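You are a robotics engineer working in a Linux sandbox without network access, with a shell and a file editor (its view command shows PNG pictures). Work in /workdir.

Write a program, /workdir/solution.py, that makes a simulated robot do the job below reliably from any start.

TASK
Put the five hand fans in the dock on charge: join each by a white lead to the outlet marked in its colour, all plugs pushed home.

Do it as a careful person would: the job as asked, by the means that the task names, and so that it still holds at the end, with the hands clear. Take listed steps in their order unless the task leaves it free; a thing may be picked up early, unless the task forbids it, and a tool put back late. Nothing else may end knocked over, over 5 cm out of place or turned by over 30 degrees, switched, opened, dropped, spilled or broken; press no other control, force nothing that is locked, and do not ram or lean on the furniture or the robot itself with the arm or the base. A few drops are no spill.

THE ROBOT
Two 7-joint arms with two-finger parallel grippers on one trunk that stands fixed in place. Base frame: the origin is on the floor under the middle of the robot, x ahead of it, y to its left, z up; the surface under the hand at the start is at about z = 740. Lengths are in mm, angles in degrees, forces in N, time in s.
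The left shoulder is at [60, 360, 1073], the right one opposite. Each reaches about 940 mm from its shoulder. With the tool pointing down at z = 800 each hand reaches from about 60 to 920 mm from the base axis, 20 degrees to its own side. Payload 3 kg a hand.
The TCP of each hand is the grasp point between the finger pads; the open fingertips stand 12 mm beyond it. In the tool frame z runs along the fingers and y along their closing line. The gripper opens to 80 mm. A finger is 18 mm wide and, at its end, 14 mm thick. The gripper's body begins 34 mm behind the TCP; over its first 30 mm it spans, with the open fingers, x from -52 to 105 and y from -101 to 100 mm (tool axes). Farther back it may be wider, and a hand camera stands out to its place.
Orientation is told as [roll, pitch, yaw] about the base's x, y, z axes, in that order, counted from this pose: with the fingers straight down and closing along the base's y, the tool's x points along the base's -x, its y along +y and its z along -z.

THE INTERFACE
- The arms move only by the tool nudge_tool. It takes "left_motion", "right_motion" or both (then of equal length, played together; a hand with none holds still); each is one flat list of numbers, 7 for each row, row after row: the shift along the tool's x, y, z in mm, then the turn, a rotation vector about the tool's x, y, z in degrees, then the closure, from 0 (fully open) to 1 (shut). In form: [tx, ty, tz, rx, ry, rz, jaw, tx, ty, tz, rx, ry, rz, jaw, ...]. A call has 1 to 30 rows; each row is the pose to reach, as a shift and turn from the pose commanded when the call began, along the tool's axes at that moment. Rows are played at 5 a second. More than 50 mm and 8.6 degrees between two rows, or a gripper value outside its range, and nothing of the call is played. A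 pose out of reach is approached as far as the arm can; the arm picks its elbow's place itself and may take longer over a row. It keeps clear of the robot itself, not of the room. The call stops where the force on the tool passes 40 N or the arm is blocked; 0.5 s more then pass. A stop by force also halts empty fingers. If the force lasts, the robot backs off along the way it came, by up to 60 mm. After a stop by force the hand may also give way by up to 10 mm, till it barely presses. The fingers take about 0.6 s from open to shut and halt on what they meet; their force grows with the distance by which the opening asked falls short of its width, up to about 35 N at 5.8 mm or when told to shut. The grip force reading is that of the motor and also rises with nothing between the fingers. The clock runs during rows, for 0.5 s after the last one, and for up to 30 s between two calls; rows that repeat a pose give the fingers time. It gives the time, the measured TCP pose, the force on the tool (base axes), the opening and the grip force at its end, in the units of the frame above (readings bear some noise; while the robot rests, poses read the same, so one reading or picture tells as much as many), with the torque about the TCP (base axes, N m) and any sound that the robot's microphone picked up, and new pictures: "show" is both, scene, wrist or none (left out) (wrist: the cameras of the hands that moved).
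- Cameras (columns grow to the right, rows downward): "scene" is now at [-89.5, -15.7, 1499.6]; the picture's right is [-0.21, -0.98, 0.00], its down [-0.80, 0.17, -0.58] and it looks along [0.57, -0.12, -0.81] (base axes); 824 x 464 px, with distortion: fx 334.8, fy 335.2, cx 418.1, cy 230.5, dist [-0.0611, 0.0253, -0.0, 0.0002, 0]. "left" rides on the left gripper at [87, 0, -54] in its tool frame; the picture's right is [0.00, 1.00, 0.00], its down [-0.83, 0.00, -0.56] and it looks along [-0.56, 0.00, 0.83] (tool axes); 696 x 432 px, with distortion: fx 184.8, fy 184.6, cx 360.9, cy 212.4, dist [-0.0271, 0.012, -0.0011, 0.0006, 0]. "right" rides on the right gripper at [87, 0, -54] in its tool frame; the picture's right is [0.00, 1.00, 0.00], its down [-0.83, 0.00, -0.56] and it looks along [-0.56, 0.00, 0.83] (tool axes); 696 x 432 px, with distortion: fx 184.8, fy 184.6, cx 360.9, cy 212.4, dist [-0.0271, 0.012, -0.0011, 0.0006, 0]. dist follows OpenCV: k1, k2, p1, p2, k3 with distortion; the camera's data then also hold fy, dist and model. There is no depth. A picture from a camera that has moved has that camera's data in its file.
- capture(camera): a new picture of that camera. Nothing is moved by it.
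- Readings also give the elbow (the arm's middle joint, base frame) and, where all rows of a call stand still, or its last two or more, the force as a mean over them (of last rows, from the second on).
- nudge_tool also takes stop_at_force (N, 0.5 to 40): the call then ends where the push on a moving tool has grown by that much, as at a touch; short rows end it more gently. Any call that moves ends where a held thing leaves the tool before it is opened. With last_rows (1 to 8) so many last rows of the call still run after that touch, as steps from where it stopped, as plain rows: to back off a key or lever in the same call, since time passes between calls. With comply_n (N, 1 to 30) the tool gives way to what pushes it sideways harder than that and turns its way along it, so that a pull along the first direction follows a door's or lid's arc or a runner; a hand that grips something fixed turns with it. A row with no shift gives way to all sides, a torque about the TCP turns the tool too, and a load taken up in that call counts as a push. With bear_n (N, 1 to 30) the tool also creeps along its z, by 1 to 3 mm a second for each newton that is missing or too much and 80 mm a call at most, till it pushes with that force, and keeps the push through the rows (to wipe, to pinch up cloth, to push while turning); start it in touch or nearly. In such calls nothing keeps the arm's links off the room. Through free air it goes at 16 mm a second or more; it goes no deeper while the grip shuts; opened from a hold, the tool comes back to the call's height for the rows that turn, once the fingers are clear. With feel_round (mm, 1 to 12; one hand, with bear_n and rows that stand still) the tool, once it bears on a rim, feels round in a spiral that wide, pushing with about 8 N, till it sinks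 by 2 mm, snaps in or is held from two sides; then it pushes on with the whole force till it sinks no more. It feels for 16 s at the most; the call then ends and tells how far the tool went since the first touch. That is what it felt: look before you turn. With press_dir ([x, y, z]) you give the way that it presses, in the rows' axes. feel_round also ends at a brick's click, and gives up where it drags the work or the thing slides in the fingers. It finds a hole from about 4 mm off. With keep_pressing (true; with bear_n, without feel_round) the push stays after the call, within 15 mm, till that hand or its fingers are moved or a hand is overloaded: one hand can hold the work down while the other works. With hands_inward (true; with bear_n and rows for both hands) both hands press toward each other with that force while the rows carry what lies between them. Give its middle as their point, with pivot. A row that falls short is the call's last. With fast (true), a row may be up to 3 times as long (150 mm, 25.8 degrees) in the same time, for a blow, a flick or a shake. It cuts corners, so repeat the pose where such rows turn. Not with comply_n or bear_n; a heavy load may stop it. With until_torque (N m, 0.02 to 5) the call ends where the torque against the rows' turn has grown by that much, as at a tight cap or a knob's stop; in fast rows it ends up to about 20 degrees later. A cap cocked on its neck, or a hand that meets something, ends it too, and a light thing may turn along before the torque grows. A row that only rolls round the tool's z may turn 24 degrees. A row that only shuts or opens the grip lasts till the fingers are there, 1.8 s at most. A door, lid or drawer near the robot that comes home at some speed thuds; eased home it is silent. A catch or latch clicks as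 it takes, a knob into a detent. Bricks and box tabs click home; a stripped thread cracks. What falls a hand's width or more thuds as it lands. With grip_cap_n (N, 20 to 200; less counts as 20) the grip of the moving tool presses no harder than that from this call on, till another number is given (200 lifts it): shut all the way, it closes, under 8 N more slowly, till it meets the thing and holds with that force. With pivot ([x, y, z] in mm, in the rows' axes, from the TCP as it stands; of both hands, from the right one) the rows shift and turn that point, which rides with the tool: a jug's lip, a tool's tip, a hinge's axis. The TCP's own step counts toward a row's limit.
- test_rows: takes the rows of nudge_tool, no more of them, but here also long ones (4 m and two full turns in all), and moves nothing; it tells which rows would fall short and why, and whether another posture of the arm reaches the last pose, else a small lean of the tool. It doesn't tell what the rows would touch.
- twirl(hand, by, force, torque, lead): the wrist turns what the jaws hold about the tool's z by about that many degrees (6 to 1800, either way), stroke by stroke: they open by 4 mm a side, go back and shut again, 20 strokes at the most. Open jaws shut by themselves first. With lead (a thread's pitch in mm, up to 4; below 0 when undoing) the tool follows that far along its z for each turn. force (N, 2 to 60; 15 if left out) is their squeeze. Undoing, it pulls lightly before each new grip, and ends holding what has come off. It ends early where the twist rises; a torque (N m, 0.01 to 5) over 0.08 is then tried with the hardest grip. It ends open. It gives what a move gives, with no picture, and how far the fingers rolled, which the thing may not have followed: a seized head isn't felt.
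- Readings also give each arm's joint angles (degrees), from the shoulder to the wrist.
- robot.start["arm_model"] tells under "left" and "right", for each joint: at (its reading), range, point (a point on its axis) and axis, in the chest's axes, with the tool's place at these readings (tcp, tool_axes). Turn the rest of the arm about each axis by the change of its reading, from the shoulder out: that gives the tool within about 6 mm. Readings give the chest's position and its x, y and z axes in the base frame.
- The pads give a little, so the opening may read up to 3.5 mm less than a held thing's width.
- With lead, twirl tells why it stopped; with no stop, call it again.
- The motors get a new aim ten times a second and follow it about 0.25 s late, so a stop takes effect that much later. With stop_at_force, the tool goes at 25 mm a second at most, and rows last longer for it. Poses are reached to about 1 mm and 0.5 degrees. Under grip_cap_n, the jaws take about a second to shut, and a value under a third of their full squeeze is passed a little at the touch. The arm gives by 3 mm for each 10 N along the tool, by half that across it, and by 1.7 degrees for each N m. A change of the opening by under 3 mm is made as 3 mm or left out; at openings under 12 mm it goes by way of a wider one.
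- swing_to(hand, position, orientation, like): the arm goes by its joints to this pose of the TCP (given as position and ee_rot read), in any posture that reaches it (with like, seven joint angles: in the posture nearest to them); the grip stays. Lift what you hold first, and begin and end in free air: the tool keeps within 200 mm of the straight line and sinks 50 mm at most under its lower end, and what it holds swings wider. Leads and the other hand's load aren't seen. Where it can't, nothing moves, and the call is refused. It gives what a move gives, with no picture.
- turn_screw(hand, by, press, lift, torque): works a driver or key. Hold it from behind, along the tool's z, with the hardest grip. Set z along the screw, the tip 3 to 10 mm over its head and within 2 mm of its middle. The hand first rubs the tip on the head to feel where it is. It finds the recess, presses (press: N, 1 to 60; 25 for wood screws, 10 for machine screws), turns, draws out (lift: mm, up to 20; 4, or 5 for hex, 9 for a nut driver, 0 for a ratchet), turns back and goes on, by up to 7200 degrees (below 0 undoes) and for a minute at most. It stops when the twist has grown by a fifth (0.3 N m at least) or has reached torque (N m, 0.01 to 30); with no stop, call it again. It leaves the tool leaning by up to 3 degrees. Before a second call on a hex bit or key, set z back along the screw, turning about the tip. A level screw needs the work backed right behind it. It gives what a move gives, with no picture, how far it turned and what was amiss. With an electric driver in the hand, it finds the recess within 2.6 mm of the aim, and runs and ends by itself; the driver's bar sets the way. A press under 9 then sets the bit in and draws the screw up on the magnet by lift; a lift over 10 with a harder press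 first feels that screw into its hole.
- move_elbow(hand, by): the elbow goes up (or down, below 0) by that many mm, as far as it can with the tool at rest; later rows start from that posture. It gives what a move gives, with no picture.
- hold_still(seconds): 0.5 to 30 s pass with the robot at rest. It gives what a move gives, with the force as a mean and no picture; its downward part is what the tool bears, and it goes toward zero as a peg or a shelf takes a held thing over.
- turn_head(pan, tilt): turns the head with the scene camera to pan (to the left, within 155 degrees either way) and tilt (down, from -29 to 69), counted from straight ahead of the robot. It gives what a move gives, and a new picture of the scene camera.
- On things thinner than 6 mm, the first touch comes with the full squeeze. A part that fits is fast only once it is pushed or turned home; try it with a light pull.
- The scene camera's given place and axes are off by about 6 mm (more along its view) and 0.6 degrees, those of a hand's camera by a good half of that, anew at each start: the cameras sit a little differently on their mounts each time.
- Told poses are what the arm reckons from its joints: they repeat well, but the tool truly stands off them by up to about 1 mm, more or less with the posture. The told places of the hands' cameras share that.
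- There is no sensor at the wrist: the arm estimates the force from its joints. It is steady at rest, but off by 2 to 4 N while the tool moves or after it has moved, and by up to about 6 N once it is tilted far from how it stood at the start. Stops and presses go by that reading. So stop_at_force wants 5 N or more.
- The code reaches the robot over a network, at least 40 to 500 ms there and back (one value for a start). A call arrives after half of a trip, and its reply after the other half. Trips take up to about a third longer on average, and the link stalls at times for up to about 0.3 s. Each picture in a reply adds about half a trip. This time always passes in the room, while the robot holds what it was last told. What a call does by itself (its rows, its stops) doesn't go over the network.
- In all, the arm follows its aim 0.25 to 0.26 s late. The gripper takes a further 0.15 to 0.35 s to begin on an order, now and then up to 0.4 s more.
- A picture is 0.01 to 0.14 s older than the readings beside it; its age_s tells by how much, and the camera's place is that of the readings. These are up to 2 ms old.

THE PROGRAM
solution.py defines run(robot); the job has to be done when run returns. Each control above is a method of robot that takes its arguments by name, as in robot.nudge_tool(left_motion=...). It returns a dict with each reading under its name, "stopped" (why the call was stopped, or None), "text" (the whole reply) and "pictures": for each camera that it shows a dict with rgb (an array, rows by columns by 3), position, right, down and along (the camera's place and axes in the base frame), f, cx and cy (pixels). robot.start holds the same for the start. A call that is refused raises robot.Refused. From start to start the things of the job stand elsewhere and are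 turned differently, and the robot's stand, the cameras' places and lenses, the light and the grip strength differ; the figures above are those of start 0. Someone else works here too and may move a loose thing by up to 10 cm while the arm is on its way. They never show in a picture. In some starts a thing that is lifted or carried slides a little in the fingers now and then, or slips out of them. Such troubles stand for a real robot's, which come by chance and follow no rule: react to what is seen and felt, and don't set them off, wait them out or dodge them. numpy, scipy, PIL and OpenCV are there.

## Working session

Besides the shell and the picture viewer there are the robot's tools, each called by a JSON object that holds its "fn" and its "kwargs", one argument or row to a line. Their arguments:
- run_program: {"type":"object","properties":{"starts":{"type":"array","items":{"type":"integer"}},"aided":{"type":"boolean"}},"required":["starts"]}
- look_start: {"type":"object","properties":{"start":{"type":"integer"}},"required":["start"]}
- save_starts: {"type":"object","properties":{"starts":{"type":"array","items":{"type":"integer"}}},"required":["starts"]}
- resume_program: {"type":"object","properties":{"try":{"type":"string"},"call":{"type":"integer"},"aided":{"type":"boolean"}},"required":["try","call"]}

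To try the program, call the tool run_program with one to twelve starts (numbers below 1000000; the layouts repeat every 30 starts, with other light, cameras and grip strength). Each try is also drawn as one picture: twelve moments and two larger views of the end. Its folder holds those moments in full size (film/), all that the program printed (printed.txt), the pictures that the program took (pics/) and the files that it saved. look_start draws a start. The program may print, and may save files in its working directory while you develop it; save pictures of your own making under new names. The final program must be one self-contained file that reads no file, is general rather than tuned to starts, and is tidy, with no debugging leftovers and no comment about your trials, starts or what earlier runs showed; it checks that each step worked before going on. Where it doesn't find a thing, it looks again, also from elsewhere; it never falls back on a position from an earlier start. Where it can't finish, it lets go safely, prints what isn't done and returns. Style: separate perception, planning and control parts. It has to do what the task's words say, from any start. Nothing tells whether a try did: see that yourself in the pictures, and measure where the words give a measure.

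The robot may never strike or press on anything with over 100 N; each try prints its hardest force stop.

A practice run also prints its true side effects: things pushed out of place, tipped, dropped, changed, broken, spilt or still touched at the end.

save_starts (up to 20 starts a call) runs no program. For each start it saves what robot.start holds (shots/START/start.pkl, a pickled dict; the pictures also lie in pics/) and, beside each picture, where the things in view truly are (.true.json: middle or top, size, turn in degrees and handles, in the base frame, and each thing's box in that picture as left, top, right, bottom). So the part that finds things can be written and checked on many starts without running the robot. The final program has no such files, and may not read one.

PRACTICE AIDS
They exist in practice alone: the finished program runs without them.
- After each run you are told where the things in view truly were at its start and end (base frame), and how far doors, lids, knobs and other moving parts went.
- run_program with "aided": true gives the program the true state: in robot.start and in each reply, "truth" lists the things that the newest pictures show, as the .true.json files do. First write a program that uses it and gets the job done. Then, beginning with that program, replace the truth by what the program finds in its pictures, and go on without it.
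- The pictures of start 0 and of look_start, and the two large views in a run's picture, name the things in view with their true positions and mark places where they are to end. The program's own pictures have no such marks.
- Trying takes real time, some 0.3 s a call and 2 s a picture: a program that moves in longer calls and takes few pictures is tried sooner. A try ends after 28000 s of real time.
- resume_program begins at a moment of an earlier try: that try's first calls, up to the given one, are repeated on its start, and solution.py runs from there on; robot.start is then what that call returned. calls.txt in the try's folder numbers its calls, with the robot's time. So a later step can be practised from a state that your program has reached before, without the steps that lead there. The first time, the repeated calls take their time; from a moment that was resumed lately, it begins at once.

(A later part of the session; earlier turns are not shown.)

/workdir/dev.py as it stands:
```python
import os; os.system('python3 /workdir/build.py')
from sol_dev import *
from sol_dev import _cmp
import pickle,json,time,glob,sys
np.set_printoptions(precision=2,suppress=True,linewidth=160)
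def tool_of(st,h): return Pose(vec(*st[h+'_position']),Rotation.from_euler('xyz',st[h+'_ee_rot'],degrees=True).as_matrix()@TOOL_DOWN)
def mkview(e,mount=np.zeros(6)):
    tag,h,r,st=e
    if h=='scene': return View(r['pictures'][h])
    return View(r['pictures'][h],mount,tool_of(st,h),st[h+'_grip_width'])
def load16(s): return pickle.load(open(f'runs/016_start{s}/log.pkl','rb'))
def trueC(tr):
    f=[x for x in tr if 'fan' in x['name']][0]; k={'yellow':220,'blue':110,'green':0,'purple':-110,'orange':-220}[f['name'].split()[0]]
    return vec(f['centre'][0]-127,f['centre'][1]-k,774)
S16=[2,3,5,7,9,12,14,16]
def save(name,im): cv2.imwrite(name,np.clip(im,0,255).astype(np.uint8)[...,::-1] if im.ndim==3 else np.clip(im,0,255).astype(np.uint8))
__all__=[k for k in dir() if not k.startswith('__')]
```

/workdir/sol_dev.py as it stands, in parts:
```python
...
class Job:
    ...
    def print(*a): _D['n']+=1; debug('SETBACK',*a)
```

```bash
cd /workdir; cat src/d_plug.py; cat dbg.py build.py
```

```text
# ============================================================================
# Perception: plugs
# ============================================================================

@dataclass(eq=False)
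class Plug:
    shape: PlugShape
    pose: Pose
    score: float = 0.0

    @property
    def axis(self):
        return self.pose.R[:, 0]

    @property
    def roll(self):
        """0 when it lies flat, 90 when it stands on its edge."""
        return np.degrees(np.arctan2(abs(self.pose.R[2, 1]), abs(self.pose.R[2, 2])))

    @property
    def on_edge(self):
        return self.roll > 50

    @property
    def pitch(self):
        return np.degrees(np.arcsin(self.axis[2]))

    @property
    def lowest(self):
        return self.pose.apply(np.vstack(self.shape.parts))[:, 2].min()

    @property
    def tail(self):
        return self.pose.p - self.axis * self.shape.length / 2

    def spine(self, n=9):
        return self.pose.p + np.outer(np.linspace(-0.5, 0.5, n) * self.shape.length, self.axis)


SHADED_SHARE = 0.45   # of the body's lower half, which is too dark to count


def silhouette(view, shape, pose):
    """Points of the plug's outline in this picture (plug frame), their outward normals there, and their parts."""
    parts, toward = np.array(shape.parts), unit(pose.local(view.camera.p))
    if abs(toward[2]) > 0.5:        # the metal's flanks mirror the surroundings; only its broad face is light
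        parts[0, :, 2] = np.sign(toward[2]) * shape.tip[2] / 2
    parts[1] -= SHADED_SHARE * np.outer(np.minimum(parts[1, :, 1:] @ pose.R[2, 1:], 0), pose.R[2] * (0, 1, 1))
    pixels = view.project(pose.apply(parts))
    rings = [cv2.convexHull(p.astype(np.float32), returnPoints=False)[:, 0] for p in pixels]
    borders = []
    for p, ring in zip(pixels, rings):
        edges = np.roll(p[ring], -1, 0) - p[ring]
        lengths = np.linalg.norm(edges, axis=1) + 1e-9
        borders.append((p[ring], edges[:, ::-1] * (1, -1) / lengths[:, None], lengths))
    result = []
    for part, (ring, (corners, normals, lengths)) in enumerate(zip(rings, borders)):
        ends = np.cumsum(lengths)
        along = (np.arange(24) + 0.5) * ends[-1] / 24 if part != 1 else (np.arange(56) + 0.5) * ends[-1] / 56
        edge = np.searchsorted(ends, along)
        share = ((ends[edge] - along) / lengths[edge])[:, None]
        a, b = ring[edge], np.roll(ring, -1)[edge]
        points = parts[part][a] * share + parts[part][b] * (1 - share)
        places = pixels[part][a] * share + pixels[part][b] * (1 - share)
        keep = points[:, 0] > 0.5 - shape.length / 2
        for other, (corners_, normals_, _) in enumerate(borders):
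            if other != part:
                keep &= (places @ normals_.T - (corners_ * normals_).sum(1)).max(1) > 0.7
        result.append((points[keep], normals[edge][keep], np.full(keep.sum(), part)))
    return [np.concatenate(column) for column in zip(*result)]


def find_edges(view, pixels, normals, reach, either_way=False):
    """Along each normal, the offset of the step from light to dark, and its height."""
    steps = np.arange(-reach - 1, reach + 1.01, 0.5)
    grid = (pixels[:, None] + normals[:, None] * steps[:, None]).astype(np.float32)
    profile = cv2.remap(view.whiteness, grid, None, cv2.INTER_LINEAR)
    visible = cv2.remap(view.clear, grid[:, len(steps) // 2, None], None, cv2.INTER_LINEAR)[:, 0] > 0.99
    drop = profile[:, :-4] - profile[:, 4:]
    drop = np.abs(drop) if either_way else drop
    steps = steps[2:-2]
    i = np.clip(np.argmax(drop * np.exp(-0.5 * (steps / reach) ** 2), axis=1), 1, len(steps) - 2)
    a, b, c = (drop[np.arange(len(i)), i + k] for k in (-1, 0, 1))
    return steps[i] + np.clip(0.25 * (a - c) / np.minimum(a - 2 * b + c, -1e-6), -0.5, 0.5), b, visible


EDGE_BIAS = 0.35     # pixels by which blur makes a white thing look larger


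def fit_plug(views, shape, pose, prior, reaches=(4, 3, 2, 2, 1.5), either_way=False):
    """Move a plug till its outline lies on the edges in all pictures; prior(pose) gives further residuals.

    Each picture may be off by about a pixel against the others."""
    probes, count = np.eye(6) * 0.1, len(views)
    slips, score = np.zeros((count, 2)), 0.0
    damping = np.diag([0.1, 0.1, 0.1, 0.002, 0.005, 0.005] + [0.0] * 2 * count)
    for reach in reaches:
        moved = [pose] + [pose.nudged(d) for d in probes]
        rest = np.array([prior(m) for m in moved])
        rows = [block_diag((rest[1:] - rest[0]).T / 0.1, np.eye(2 * count) / 0.6)]
        wanted, marks = [-rest[0], -slips.ravel() / 0.6], []
        for view, slip, own in zip(views, slips, np.eye(count)):
            points, normals, parts = silhouette(view, shape, pose)
            pixels = view.project(np.array([m.apply(points) for m in moved])) + slip
            offset, height, visible = find_edges(view, pixels[0], normals, reach, either_way)
            offset -= EDGE_BIAS
            quality = np.clip(height / (0.25 if either_way else 0.6), 0, 1) * visible
            weight = quality * np.where(parts == 1, 1.0, 0.6) / np.sqrt(1 + (offset / (0.35 * reach)) ** 2) / 1.2
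            slopes = np.hstack([((pixels[1:] - pixels[0]) * normals).sum(2).T / 0.1, np.kron(own, normals)])
            rows.append(slopes * weight[:, None])
            wanted.append(offset * weight)
            marks.append(np.column_stack([quality * np.exp(-0.5 * (offset / 0.7) ** 2), parts])[visible])
        marks = np.vstack(marks)
        if len(marks) < 25:
            return Plug(shape, pose, 0.0)
        score = sum(share * marks[marks[:, 1] == part, 0].sum() / max((marks[:, 1] == part).sum(), 3)
                    for part, share in enumerate((0.2, 0.6, 0.2)))
        a, b = np.vstack(rows), np.concatenate(wanted)
        change = np.linalg.solve(a.T @ a + damping, a.T @ b)
        pose, slips = pose.nudged(change[:6]), slips + change[6:].reshape(-1, 2)
    return Plug(shape, pose, score)


def rate_filling(views, plug):
    """Lower a plug's score by the share of its body that doesn't look light."""
    (length, width, thickness), start = plug.shape.body, plug.shape.sleeve[0] - plug.shape.length / 2
    inside = plug.pose.apply([(start + x, y * (width / 2 - 2.5), z * (thickness / 2 - 2.5))
                              for x in np.linspace(3, length - 3, 6) for y in (-1, 0, 1) for z in (-1, 1)])
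    around = plug.pose.p + 24 * np.array([direction(a) for a in range(0, 360, 15)])
    light = []
    for view in views:
        levels = view.sample(inside, view.whiteness)[view.sees(inside)]
        if len(levels):
            ground = np.percentile(view.sample(around, view.whiteness), 25)
            light.append(levels > 0.5 * (ground + np.percentile(levels, 75)))
    plug.score *= np.concatenate(light).mean() ** 2 if light else 0.0
    return plug


def keeping_level(start, firmness=1.0):
    """Prior for a plug that may slide and swing about the vertical, but keeps its height and its lean."""
    return lambda pose: firmness * np.append((pose.p[2] - start.p[2]) / 0.15, (pose.R[2] - start.R[2]) / 0.005)


def lying(shape, place, yaw, height, on_edge=False):
    return Pose(vec(place[0], place[1], height + shape.body[1 if on_edge else 2] / 2),
                turn(0, 0, yaw) @ turn(90 * on_edge, 0, 0))


def best_views(views, place, count=3):
    """The pictures that show this place best: near, from above, and not hidden by the hand."""
    around = place + box_corners((-14, -14, 0), (14, 14, 0))
    def cost(view):
        ray = view.camera.p - place
        return np.linalg.norm(ray) ** 2 / max(ray[2], 1.0) + 400 * (1 - view.sees(around).mean())
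    ranked = sorted((v for v in views if v.sees(around).any()), key=cost)
    return [v for v in ranked[:count] if cost(v) < 2.2 * cost(ranked[0])]


def refit(views, plug, reaches, firmness=1.0):
    return rate_filling(views, fit_plug(views, plug.shape, plug.pose, keeping_level(plug.pose, firmness), reaches))


def best_of(plugs):
    return max(plugs, key=lambda plug: plug.score)


def identify_plug(views, place, yaw, height):
    """The plug that best explains the pictures near this place, pointing along yaw or against it.

    It is taken to rest level at this height, flat or on edge, unless another pose fits clearly better."""
    views = best_views(views, vec(place[0], place[1], height))
    if not views:
        return None
    tries = [refit(views, Plug(shape, lying(shape, place, yaw + flip, height + 0.5, on_edge)), (4, 3, 2))
             for shape in (LARGE, SMALL) for flip in (0, 180) for on_edge in (False, True)]
    merit = lambda plug: plug.score - 0.08 * (plug.roll > 45)
    tries.sort(key=merit, reverse=True)
    level = refit(views, tries[0], (1.5, 1.5))
    if level.score < 0.75:
        level = max((refit(views, Plug(t.shape, t.pose.shifted(turn(0, 0, yaw) @ shift)), (2, 1.5, 1.5))
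                     for t in tries[:3] for shift in ((0, 0, 0), (4, 0, 0), (-4, 0, 0), (0, 2.5, 0), (0, -2.5, 0))),
                    key=merit)
    if level.score > 0.75 or len(views) < 2:
        return level
    free = best_of(refit(views, t, (4, 3, 2, 2, 1.5), 0.03) for t in tries[:2] + [level])
    return free if free.score > level.score + 0.13 else level


def plug_in_fingers(view, expected):
    """The held plug as the hand's own camera shows it, near the pose that is expected."""
    def prior(pose):
        offset = expected.pose.local(pose.p)
        return np.concatenate([offset / (20, 1.5, 0.4), rotvec_of(expected.pose.R.T @ pose.R) / (0.5, 1.5, 4)])
    tries = [fit_plug([view], expected.shape, expected.pose.nudged(vec(shift, 0, 0, 0, 0, 0)), prior,
                      (3, 2, 1.5, 1.5), either_way=True) for shift in (0, -3, 3, -6, 6, -9, 9)]
    return max(tries, key=lambda plug: plug.score - 0.005 * np.linalg.norm(plug.pose.p - expected.pose.p))

import pickle as _pk, sys as _sys, time as _tm
np.set_printoptions(precision=1,suppress=True,linewidth=200)
_D={'views':[],'surveys':[],'plugs':[],'t':0,'n':0}
_F=open('log.txt','w') if __name__!='sol_dev' else _sys.stdout
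_print=print
def debug(*a):
    _print(f"[{_D['t']:.0f}]",*[round(float(x),2) if isinstance(x,(float,np.floating)) else x for x in a],file=_F,flush=True)
def debug_reply(arm,r):
    _D['t']=r['t']
    ex=[l for l in r['text'].split('\n') if not l.startswith(('left_','right_','chest','head','t:','stops so','pictures','left joints','right joints')) and 'joints allow' not in l and 'changed by as much as was asked' not in l]
    if ex: debug('   !',' | '.join(ex)[:150])
def debug_view(arm,r,v):
    p=dict(r['pictures'][arm.hand]); p['rgb']=cv2.imencode('.png',p['rgb'])[1]
    v.no=len(_D['views']); v.truth=r.get('truth'); _D['views'].append(dict(pic=p,hand=arm.hand,tool=(v.tool.p,v.tool.R),opening=v.opening,mount=arm.mount,truth=r.get('truth'),t=_D['t']))
def _cmp(views,p):
    T=[x for v in views for x in (v.truth or []) if 'plug' in x['name']]
    s=f"{p.shape.name[0]}{p.pose.p.round()} h{heading(p.axis):.0f} r{p.roll:.0f} p{p.pitch:.0f} s{p.score:.2f}"
    if T:
        x=min(T,key=lambda x:np.linalg.norm(x['centre']-p.pose.p)); e=x['centre']-p.pose.p
        s+=f" e{p.pose.local(x['centre'])} tilt{x['tilt']}" if x['name'][0]==p.shape.name[0] and np.linalg.norm(e)<9 else ' FALSE'
    return s
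def debug_survey(arm,S):
    d=S.dock; _D['surveys'].append(dict(views=[v.no for v in S.views],dock=(d.frame.p,d.frame.R,d.outlets,d.sockets,d.outlet_of_fan),t=_D['t']))
    odd=[s for p in S.plugs for s in [_cmp(S.views,p)] if 'FALSE' in s or p.score<.6 or p.roll>10 or abs(p.pitch)>3]
    debug('survey',len(_D['surveys'])-1,[v.no for v in S.views],len(S.plugs),'plugs;',' / '.join(odd))
def debug_plug(tag,v,p):
    if p is None: return debug(tag,v.no,None)
    _D['plugs'].append((tag,v.no,p.shape.name,p.pose.p.copy(),p.pose.R.copy(),p.score)); debug(tag,v.no,_cmp([v],p))
def debug_leads(J):
    f=lambda p:'-' if p is None else '%d,%d'%tuple(J.working.dock.frame.local(p.pose.p)[:2])
    debug('  leads',*[f"{'*' if l is J.lead else ''}[{f(l.small)} {f(l.large)} d{l.doubt:.0f}{'' if l.cord is None else 'c'}]" for l in J.leads])
def debug_after(J,arm):
    v=arm.look(); debug('after',v.no)
def debug_final(J):
    arm=J.working; v=J.dock_views(arm,arm.dock.frame.apply((0,110*arm.side,0)))[-1]
    debug('final',v.no)
def debug_end(robot):
    _pk.dump(_D,open('dbg.pkl','wb'))

if __name__!='sol_dev':
    def print(*a): _D['n']+=1; debug('SETBACK',*a)
import glob,sys,re
final='final' in sys.argv
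src=''.join(open(f).read() for f in sorted(glob.glob('/workdir/src/*.py')))
if final: src=''.join(l for l in src.splitlines(True) if '#DBG' not in l)
else: src+=open('/workdir/dbg.py').read()
open('/workdir/solution.py' if 'out' in sys.argv or final else '/workdir/sol_dev.py','w').write(src)
```

```bash
cd /workdir; cat src/c_dock.py; cat t_teth.py; cat lg.py res.py; ls runs | tail -20; cat ed.py
```

```text
# ============================================================================
# Perception: the dock
# ============================================================================

@dataclass
class Dock:
    frame: Pose
    outlets: np.ndarray = None      # the holes' mouths, in the order of ROW
    sockets: np.ndarray = None
    outlet_of_fan: list = None

    @property
    def table(self):
        return self.frame.p[2] - HUB_HEIGHT

    @property
    def yaw(self):
        return heading(self.frame.R[:, 0])


def row_points(x, pitch, z=0.0):
    return np.array([(x, k * pitch, z) for k in ROW])


def locate_dock(view, table):
    """The dock's rough frame from afar and a score: a dark hub with five labels, five fans on a light plate."""
    step, margin = 3.0, 100
    xs, ys = np.arange(0, 1150, step), np.arange(-750, 750, step)
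    base = Pose(vec(0, 0, table + HUB_HEIGHT), np.eye(3))
    shades = np.log(view.rgb + 20)
    layers = {z: view.sample(plane_grid(base, xs, ys, z), shades) for z in (0.0, SOCKET_Z, PLATE_HEIGHT - HUB_HEIGHT)}
    best = (-np.inf, None)
    for yaw in range(-45, 46, 3):
        def look(x, ys_, z=0.0):
            cells = np.rint(np.array([(x, y, 0) for y in ys_]) @ turn(0, 0, yaw).T / step).astype(int) + margin
            return np.array([layers[z][i:i + len(xs) - 2 * margin, j:j + len(ys) - 2 * margin] for i, j, _ in cells])
        between = ROW[1:] + 0.5
        plate = look(85, between * FAN_PITCH, PLATE_HEIGHT - HUB_HEIGHT)
        handles = look(100, ROW * FAN_PITCH, SOCKET_Z)
        light = plate.min(axis=(0, 3))
        hub = look(3, between * OUTLET_PITCH).mean(axis=(0, 3))
        labels = np.sort(look(LABEL_X, ROW * OUTLET_PITCH).mean(3), axis=0)[:2].mean(0)
        gaps = look(LABEL_X, between * OUTLET_PITCH).mean(axis=(0, 3))
        colourful = np.ptp(handles - plate.mean(0), axis=3).mean(0)
        score = np.minimum(light - hub, 1.0) + 2 * (labels - gaps) + 3 * colourful
        i, j = np.unravel_index(np.argmax(score), score.shape)
        if score[i, j] > best[0]:
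            best = (score[i, j], Pose(vec(xs[i + margin], ys[j + margin], base.p[2]), turn(0, 0, yaw)))
    return best[1], best[0]


def locate_labels(view, rough):
    """The dock's frame from one close picture of the hub's row of labels, and their least colour contrast."""
    xs, ys = np.arange(-70.0, 36.0), np.arange(-160.0, 161.0)
    best = (-np.inf, rough)
    for yaw in np.arange(-7.0, 7.5):
        frame = rough.nudged(vec(0, 0, 0, 0, 0, yaw))
        patch = view.sample(plane_grid(frame, xs, ys))
        inner = cv2.blur(patch, (33, 13))
        around = (cv2.blur(patch, (43, 21)) * 43 * 21 - inner * 33 * 13) / (43 * 21 - 33 * 13)
        contrast = np.linalg.norm(inner - around, axis=2)
        row = np.array([contrast[:, 110 + int(k * OUTLET_PITCH):211 + int(k * OUTLET_PITCH)] for k in ROW])
        score = row.mean(0) + row.min(0)
        i, j = np.unravel_index(np.argmax(score), score.shape)
        if score[i, j] > best[0]:
            best = (score[i, j], frame.nudged(vec(xs[i] - LABEL_X, ys[110 + j], 0, 0, 0, 0)))
    return best[1], best[0] / 2


def match_outline(view, frame, centre, size, kind, reach):
    """Where a level rectangle near centre appears: (pixel, contrast), or None.

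    kind is "patch" (a colour of its own), "slot" (darker than around) or "rim" (a light line)."""
    step, width = 0.25, 0.7
    half = [np.arange(-n, n + 1) * step for n in np.ceil((vec(*size) / 2 + 3 * width) / step)]
    x, y = np.meshgrid(np.abs(half[0]) - size[0] / 2, np.abs(half[1]) - size[1] / 2, indexing="ij")
    d = np.maximum(x, y) / width
    kernel = ((1 - d * d) if kind == "rim" else d) * np.exp(-d * d / 2)
    kernel = np.where(kernel > 0, kernel / kernel[kernel > 0].sum(), -kernel / kernel[kernel < 0].sum())
    n = int(reach / step)
    spans = [np.arange(-(len(h) // 2) - n, len(h) // 2 + n + 1) * step for h in half]
    grid = plane_grid(frame, centre[0] + spans[0], centre[1] + spans[1], centre[2])
    if not view.sees(grid[::4, ::4]).all():
        return None
    response = cv2.filter2D(view.sample(grid, smooth=cv2.INTER_CUBIC), -1, kernel.astype(np.float32))
    response = response[len(half[0]) // 2:, len(half[1]) // 2:][:2 * n + 1, :2 * n + 1]
    score = np.linalg.norm(response, axis=2) if kind == "patch" else response.mean(2)
    cell = peak(score)
    if cell is None or score.max() < 10:
        return None
    return view.project(frame.apply(centre + np.append((cell - n) * step, 0))), float(score.max())


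def find_middle(view, frame, xs, half_width):
    """The y, in this frame, about which the picture of a strip of its plane is most nearly its own mirror image."""
    step, reach = 0.25, 12
    n = int(half_width / step)
    patch = view.sample(plane_grid(frame, np.arange(*xs, 0.5), np.arange(-n - reach, n + reach + 1) * step))
    misfit = []
    for k in range(2 * reach + 1):
        slope = np.gradient(cv2.GaussianBlur(patch[:, k:k + 2 * n + 1], (0, 0), 1.5), axis=1)
        misfit.append((slope * slope[:, ::-1]).sum())
    return (np.argmin(misfit) - reach) * step


def calibrate(views, rough):
    """Fit the camera's mount and the dock together to several pictures of one wrist camera.

    Returns (mount, dock), or None where the pictures don't agree on one."""
    marks = [(LABEL_SIZE, "patch")] * 5 + [(RIM_SIZE, "rim")] * 5 + [(SOCKET_SIZE, "slot")] * 5
    nominal = np.vstack([row_points(LABEL_X, OUTLET_PITCH), row_points(0, OUTLET_PITCH, 0.3),
                         row_points(SOCKET_X, FAN_PITCH, SOCKET_Z)])
    spread = np.concatenate([[2.5, 2.5, 7, 0.25, 0.25, 0.25], [20, 20, 1.5, 3], [0.5, 0.8, 0.4] * 5,
                             [0.3] * 3 * len(views)])

    def unpack(x):
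        points = nominal.copy()
        points[10:] += x[10:25].reshape(5, 3)
        cameras = [v.told.nudged(x[:6]).shifted(d) for v, d in zip(views, x[25:].reshape(-1, 3))]
        return rough.nudged(vec(*x[6:9], 0, 0, x[9])), points, cameras

    def misfit(x, found):
        frame, points, cameras = unpack(x)
        pixels = [v.project(frame.apply(points), camera) for v, camera in zip(views, cameras)]
        return np.concatenate([(pixels[i][k] - pixel) / 0.15 for i, k, pixel in found] + [x / spread])

    x = np.zeros(len(spread))
    for n_views, n_marks, reach in ((1, 5, 12), (len(views), 5, 9), (len(views), 5, 5), (len(views), 15, 3),
                                    (len(views), 15, 2.5)):
        frame, points, cameras = unpack(x)
        found = []
        for i, view in enumerate(views[:n_views]):
            view.camera = cameras[i]
            for k in range(n_marks):
                steep = unit(view.camera.p - frame.apply(points[k]))[2] > 0.4
                match = steep and match_outline(view, frame, points[k], *marks[k], reach + 2 * (k >= 10))
                if match:
                    found.append((i, k, match[0]))
        if len(found) < 3:
            return None
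        fit = least_squares(misfit, x, args=(found,), loss="soft_l1", x_scale=spread, max_nfev=40)
        x = fit.x
    errors = np.linalg.norm(fit.fun[:2 * len(found)].reshape(-1, 2), axis=1) * 0.15
    if (errors < 0.5).sum() < 7 * len(views):
        return None
    frame, points, cameras = unpack(x)
    for view, camera in zip(views, cameras):
        view.camera = camera
    return x[:6], Dock(frame, frame.apply(points[5:10]), frame.apply(points[10:]), match_colours(views, frame))


def match_colours(views, frame):
    """For each fan, the outlet whose label has its hue."""
    def hues(centres, half_size):
        result = []
        for centre in centres:
            points = frame.apply(centre + box_corners(-half_size, half_size))
            colour = np.median(np.vstack([v.sample(points)[v.sees(points)] for v in views]), axis=0)
            result.append(unit(np.log(colour + 10) - np.log(colour + 10).mean()))
        return np.array(result)
    fans = hues(row_points(90, FAN_PITCH, SOCKET_Z), vec(10, 6, 0))
    labels = hues(row_points(LABEL_X, OUTLET_PITCH), vec(2, 8, 0))
    return list(linear_sum_assignment(-fans @ labels.T)[1])
# constrained cord search from each large plug to the socket, on logged surveys
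from vv import *
import re
from multiprocessing import Pool
def job(r):
    D=pickle.load(open(r+'/dbg.pkl','rb')); out=[]; done=set()
    for l in open(r+'/log.txt'):
        m=re.search(r'FAN (\d)',l)
        if m: fan=int(m[1])
        m=re.search(r'survey (\d+)',l)
        if m: k=int(m[1])
        m=re.search(r'\*\[- (-?\d+),(-?\d+)',l)
        if m and fan not in done:
            done.add(fan); xy=np.array([int(m[1]),int(m[2])]); S=survey_of(D,k); F=S.dock.frame; goal=S.dock.sockets[fan]+55*UP; row=[]
            for p in S.plugs:
                if p.shape is LARGE and np.linalg.norm(p.tail-goal)<335:
                    t=time.time(); P,ev=follow_cord(S.pictures,S.dock,-168,p.tail,-p.axis,325,goal)
                    row.append(f"{'*' if np.linalg.norm(F.local(p.pose.p)[:2]-xy)<8 else ''}{ev.mean():.2f}/{ev[:40].mean():.2f}")
            out.append(f'f{fan}k{k} '+' '.join(sorted(row)))
    return r[5:]+f' ({time.time()-t:.1f}s) '+' | '.join(out)
if __name__=='__main__':
    for s in Pool(4).map(job,sorted(sum([glob.glob(f'runs/{a}') for a in sys.argv[1:]],[]))): print(s)
# compact log: python3 lg.py RUN t0 t1 [width]
import sys,re,glob
r=glob.glob(f'runs/{sys.argv[1]}')[0]; t0,t1=float(sys.argv[2]),float(sys.argv[3]); w=int(sys.argv[4]) if len(sys.argv)>4 else 130
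for l in open(r+'/log.txt'):
    m=re.match(r'\[(\d+)\] +(.*)',l)
    if not m or not t0<=int(m[1])<=t1: continue
    s=re.sub(r' +',' ',m[2]).replace('[ ','[').replace('. ',' ').replace('Trying again: ','')
    if s.startswith(('joints','held change','hole','aim (0, 0)','! heard: snap','held ')): continue
    if s.startswith('down') and abs(float(s.split()[1]))<1.3: continue
    if s.startswith('survey'): s=re.sub(r'\[(\d+), .*?\] ',r'v\1 ',s,count=1); s=re.sub(r' e\[.*?\]','',s)
    if s.startswith('! stopped in row'): s=re.sub(r'\(.*?hand\): the force on the tool passed its limit','',s)[:40]
    print(m[1],s[:w])
# python3 res.py RUN k fan S|L x,y seated(e.g. S2,L2,S1) [all] -> solution.py that goes on before survey k; prints the call to resume from
import sys,pickle,os,numpy as np
run,k,fan,shape,xy,seated=sys.argv[1:7]; k=int(k)
D=pickle.load(open(f'runs/{run}/dbg.pkl','rb')); os.system('python3 build.py out')
st={}
for s in D['surveys']:
    v=D['views'][s['views'][-1]]; st[v['hand']]=(v['mount'].tolist(),[np.array(a).tolist() for a in s['dock']])
v=D['views'][D['surveys'][k]['views'][0]]; t=v['t']
calls=[l.split() for l in open(f'runs/{run}/calls.txt')]
call=[c for c in calls if float(c[1])<=t+0.06 and c[3]=='nudge_tool'][-1]
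open('solution.py','a').write(f'''

def run(robot):
    J=Job(robot)
    for h,(m,d) in {st}.items():
        a=J.arms[h]; a.mount=np.array(m); a.dock=Dock(Pose(np.array(d[0]),np.array(d[1])),np.array(d[2]),np.array(d[3]),d[4])
    arm=J.working=J.arms['{v['hand']}']; J.edge=-168.0; sh={{'S':SMALL,'L':LARGE}}; fan={fan}; shape=sh['{shape}']
    J.seated={{(sh[s[0]],int(s[1])) for s in '{seated}'.split(',') if len(s)==2}}
    try:
        S=Survey(J.survey_views(arm,SURVEY_PLACES),arm.dock,obstacles(arm.dock,[J.hole(arm,*key) for key in J.seated]))
        J.leads=pair_plugs(S,[]); at=arm.dock.frame.apply(({xy},-30))
        J.lead=min(J.leads,key=lambda l:min(np.linalg.norm(p.pose.p-at) for p in l.plugs))
        if shape is LARGE:
            p=min(S.plugs,key=lambda p:np.linalg.norm(p.pose.p-at))
            J.lead=Lead(large=p if np.linalg.norm(p.pose.p-at)<25 else None,socket=arm.dock.sockets[fan]); J.leads=[l for l in J.leads if l.small]+[J.lead]
        ok=J.seat(fan,shape)
        debug_final(J); _print('ok',ok,'setbacks',_D['n'])
    finally: debug_end(robot)
''')
print('call',call)
024_start2
024_start4
024_start5
024_start6
024_start8
024_start9
025_start9
026_start9
027_start9
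028_start9
029_start9
030_start9
031_start0
031_start12
031_start15
031_start2
031_start5
031_start6
031_start8
031_start9
def sub(f,a,b,n=1):
    f='/workdir/src/'+f+'.py'; s=open(f).read(); assert s.count(a)>=1,(f,a[:60]); open(f,'w').write(s.replace(a,b) if n==0 else s.replace(a,b,n))
def between(f,a,b,new):
    f='/workdir/src/'+f+'.py'; s=open(f).read(); i=s.index(a); j=s.index(b,i) if b else len(s); open(f,'w').write(s[:i]+new+s[j:])
```

```bash
cd /workdir; ls runs/031_start2 runs/031_start2/film; cat vv.py
```

```text
runs/031_start2:
calls.txt
dbg.pkl
film
film.png
log.txt
pics
printed.txt
solution.py

runs/031_start2/film:
00_0s.png
01_20s.png
02_64s.png
03_106s.png
04_156s.png
05_212s.png
06_312s.png
07_392s.png
08_549s.png
09_683s.png
10_888s.png
11_943s.png
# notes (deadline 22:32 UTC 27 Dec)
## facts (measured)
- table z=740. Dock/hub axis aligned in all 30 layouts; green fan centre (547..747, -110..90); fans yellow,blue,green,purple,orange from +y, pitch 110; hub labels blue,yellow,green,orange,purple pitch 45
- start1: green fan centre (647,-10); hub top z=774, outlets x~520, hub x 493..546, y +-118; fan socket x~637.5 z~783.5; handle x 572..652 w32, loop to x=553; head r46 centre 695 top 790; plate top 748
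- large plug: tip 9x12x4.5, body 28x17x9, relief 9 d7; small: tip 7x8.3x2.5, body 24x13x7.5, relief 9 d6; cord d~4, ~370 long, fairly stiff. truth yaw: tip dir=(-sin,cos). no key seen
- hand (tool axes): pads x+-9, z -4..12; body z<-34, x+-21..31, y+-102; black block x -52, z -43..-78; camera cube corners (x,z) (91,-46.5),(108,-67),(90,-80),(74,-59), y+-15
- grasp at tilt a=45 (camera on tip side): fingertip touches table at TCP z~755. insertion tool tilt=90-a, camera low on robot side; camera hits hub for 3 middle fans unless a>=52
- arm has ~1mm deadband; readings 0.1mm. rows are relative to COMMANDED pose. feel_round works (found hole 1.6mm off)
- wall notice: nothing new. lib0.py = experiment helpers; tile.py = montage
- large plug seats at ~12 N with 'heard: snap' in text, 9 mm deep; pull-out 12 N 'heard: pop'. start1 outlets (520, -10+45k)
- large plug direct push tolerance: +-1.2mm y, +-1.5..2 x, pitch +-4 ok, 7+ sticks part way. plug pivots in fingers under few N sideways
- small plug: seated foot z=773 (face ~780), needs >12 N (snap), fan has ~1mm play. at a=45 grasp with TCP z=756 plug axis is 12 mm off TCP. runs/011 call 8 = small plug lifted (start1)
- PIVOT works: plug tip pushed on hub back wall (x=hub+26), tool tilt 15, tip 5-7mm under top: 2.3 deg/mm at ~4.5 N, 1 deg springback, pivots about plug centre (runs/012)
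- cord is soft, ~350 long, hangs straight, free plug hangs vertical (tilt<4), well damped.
## mid-air two-handed grasp TRIED AND DROPPED (block pushes cord, plug swings, low contrast)
## PLAN (single arm per plug, lead by lead, small plug first)
 calibrate wrist cams on hub labels/rims (multi view); survey from above; pair plugs by orientation-lifted Dijkstra + memory;
 tilted grasp a=45 if collision-free else RELAY (vertical grasp, lay in clear spot, regrasp); topple on-edge plugs with finger sweep; pivot on hub wall for 3 middle fans (a>=57);
 measure in hand; insert (direct, then feel_round, wiggle), 'snap' = ok, push on to ~20 N; watch 'pop'. Middle lead first (hand body hits hub plugs). lib1.py = two-arm motion helper (Two, ori)
# vv.py run cols scale crop ids... : montage of logged views
from dev import *
def load(run):
    return pickle.load(open(glob.glob(f'runs/{run}*/dbg.pkl')[0],'rb'))
def view_of(D,i):
    e=D['views'][i]; p=dict(e['pic']); p['rgb']=cv2.imdecode(p['rgb'],1); v=View(p,e['mount'],Pose(*e['tool']),e['opening']); v.no=i; v.truth=e['truth']; return v
def survey_of(D,k):
    e=D['surveys'][k]; d=e['dock']; return Survey([view_of(D,i) for i in e['views']],Dock(Pose(d[0],d[1]),d[2],d[3],d[4]))
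if __name__=='__main__':
    D=load(sys.argv[1]); cols=int(sys.argv[2]); sc=float(sys.argv[3]); crop=sys.argv[4]; ims=[]
    for i in map(int,sys.argv[5:]):
        v=view_of(D,i); x0,y0,x1,y1=(0,0,696,390) if crop=='-' else map(int,crop.split(','))
        im=cv2.resize(v.rgb[y0:y1,x0:x1],None,fx=sc,fy=sc,interpolation=cv2.INTER_CUBIC if sc>1 else cv2.INTER_AREA).clip(0,255).astype(np.uint8)
        for tag,no,name,p,R,s in D['plugs']:
            if no==i:
                sh=LARGE if name=='large' else SMALL; P,_,_=silhouette(v,sh,Pose(p,R))
                for q in v.project(Pose(p,R).apply(P)): cv2.circle(im,np.rint((q-[x0,y0]+.5)*sc-.5).astype(int).tolist(),int(sc>2),(255,0,0),-1)
        cv2.putText(im,str(i),(3,16),0,.6,(255,0,0),2); ims.append(im)
    ims+=[ims[0]*0]*(-len(ims)%cols); save('v/m.png',np.vstack([np.hstack(ims[i:i+cols]) for i in range(0,len(ims),cols)]))
```

View /workdir/runs/031_start2/film.png

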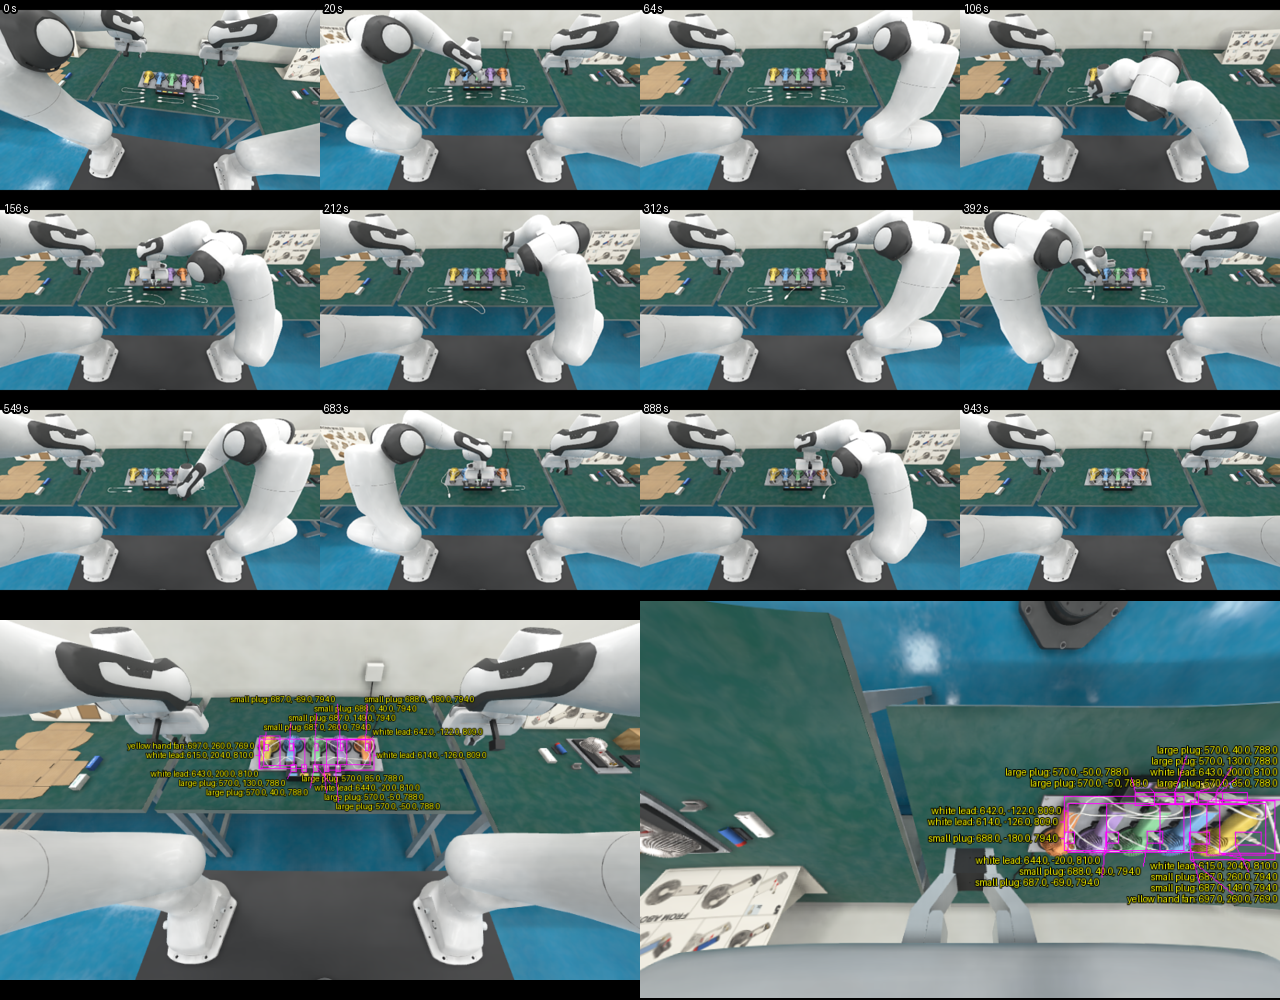

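```bash
cd /workdir; grep -h joints runs/031_start*/log.txt | grep -v '!' | python3 -c "
import sys,re,numpy as np
A=[]
for l in sys.stdin:
    m=re.search(r'joints (\w+) \[(.*)\]',l); j=np.array(m[2].split(),float); s=1 if m[1]=='left' else -1
    A.append(j*[s,1,s,1,s,1,s])
A=np.array(A); np.set_printoptions(precision=0,suppress=True)
print(len(A)); print(np.percentile(A,[0,5,25,50,75,95,100],axis=0))
"; for r in runs/031_start*; do echo $r $(tail -1 $r/calls.txt | cut -c1-30) $(grep -c capture $r/calls.txt); done; grep -A3 swing runs/031_start2/calls.txt | head -12 | cut -c1-200
```

```text
225
[[-129.  -81. -127.   42. -150.  -32. -164.]
 [ -92.  -25.  -55.   99.  -83.  -23. -105.]
 [ -30.  -24.   -9.  127.   -9.   14.  -47.]
 [  -5.   16.    3.  148.    0.   39.   -7.]
 [   8.   33.   16.  149.    9.   56.   23.]
 [  64.   55.   60.  161.  109.   79.   99.]
 [ 135.   99.  141.  171.  165.  102.  169.]]
runs/031_start0 1067 1860.7 s swing_to 334
runs/031_start12 664 1163.0 s swing_to 220
runs/031_start15 1110 1931.2 s swing_to 389
runs/031_start2 546 943.1 s swing_to 154
runs/031_start5 485 957.2 s swing_to 129
runs/031_start6 837 1400.8 s swing_to 214
runs/031_start8 1497 1713.2 s swing_to 340
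runs/031_start9 693 1141.5 s swing_to 190
2 2.8 s swing_to
3 5.2 s nudge_tool
4 6.2 s swing_to
5 7.4 s turn_head
6 12.6 s nudge_tool
7 12.7 s capture
--
25 37.9 s swing_to
26 41.9 s nudge_tool
27 42.0 s capture
28 44.4 s nudge_tool
--
```

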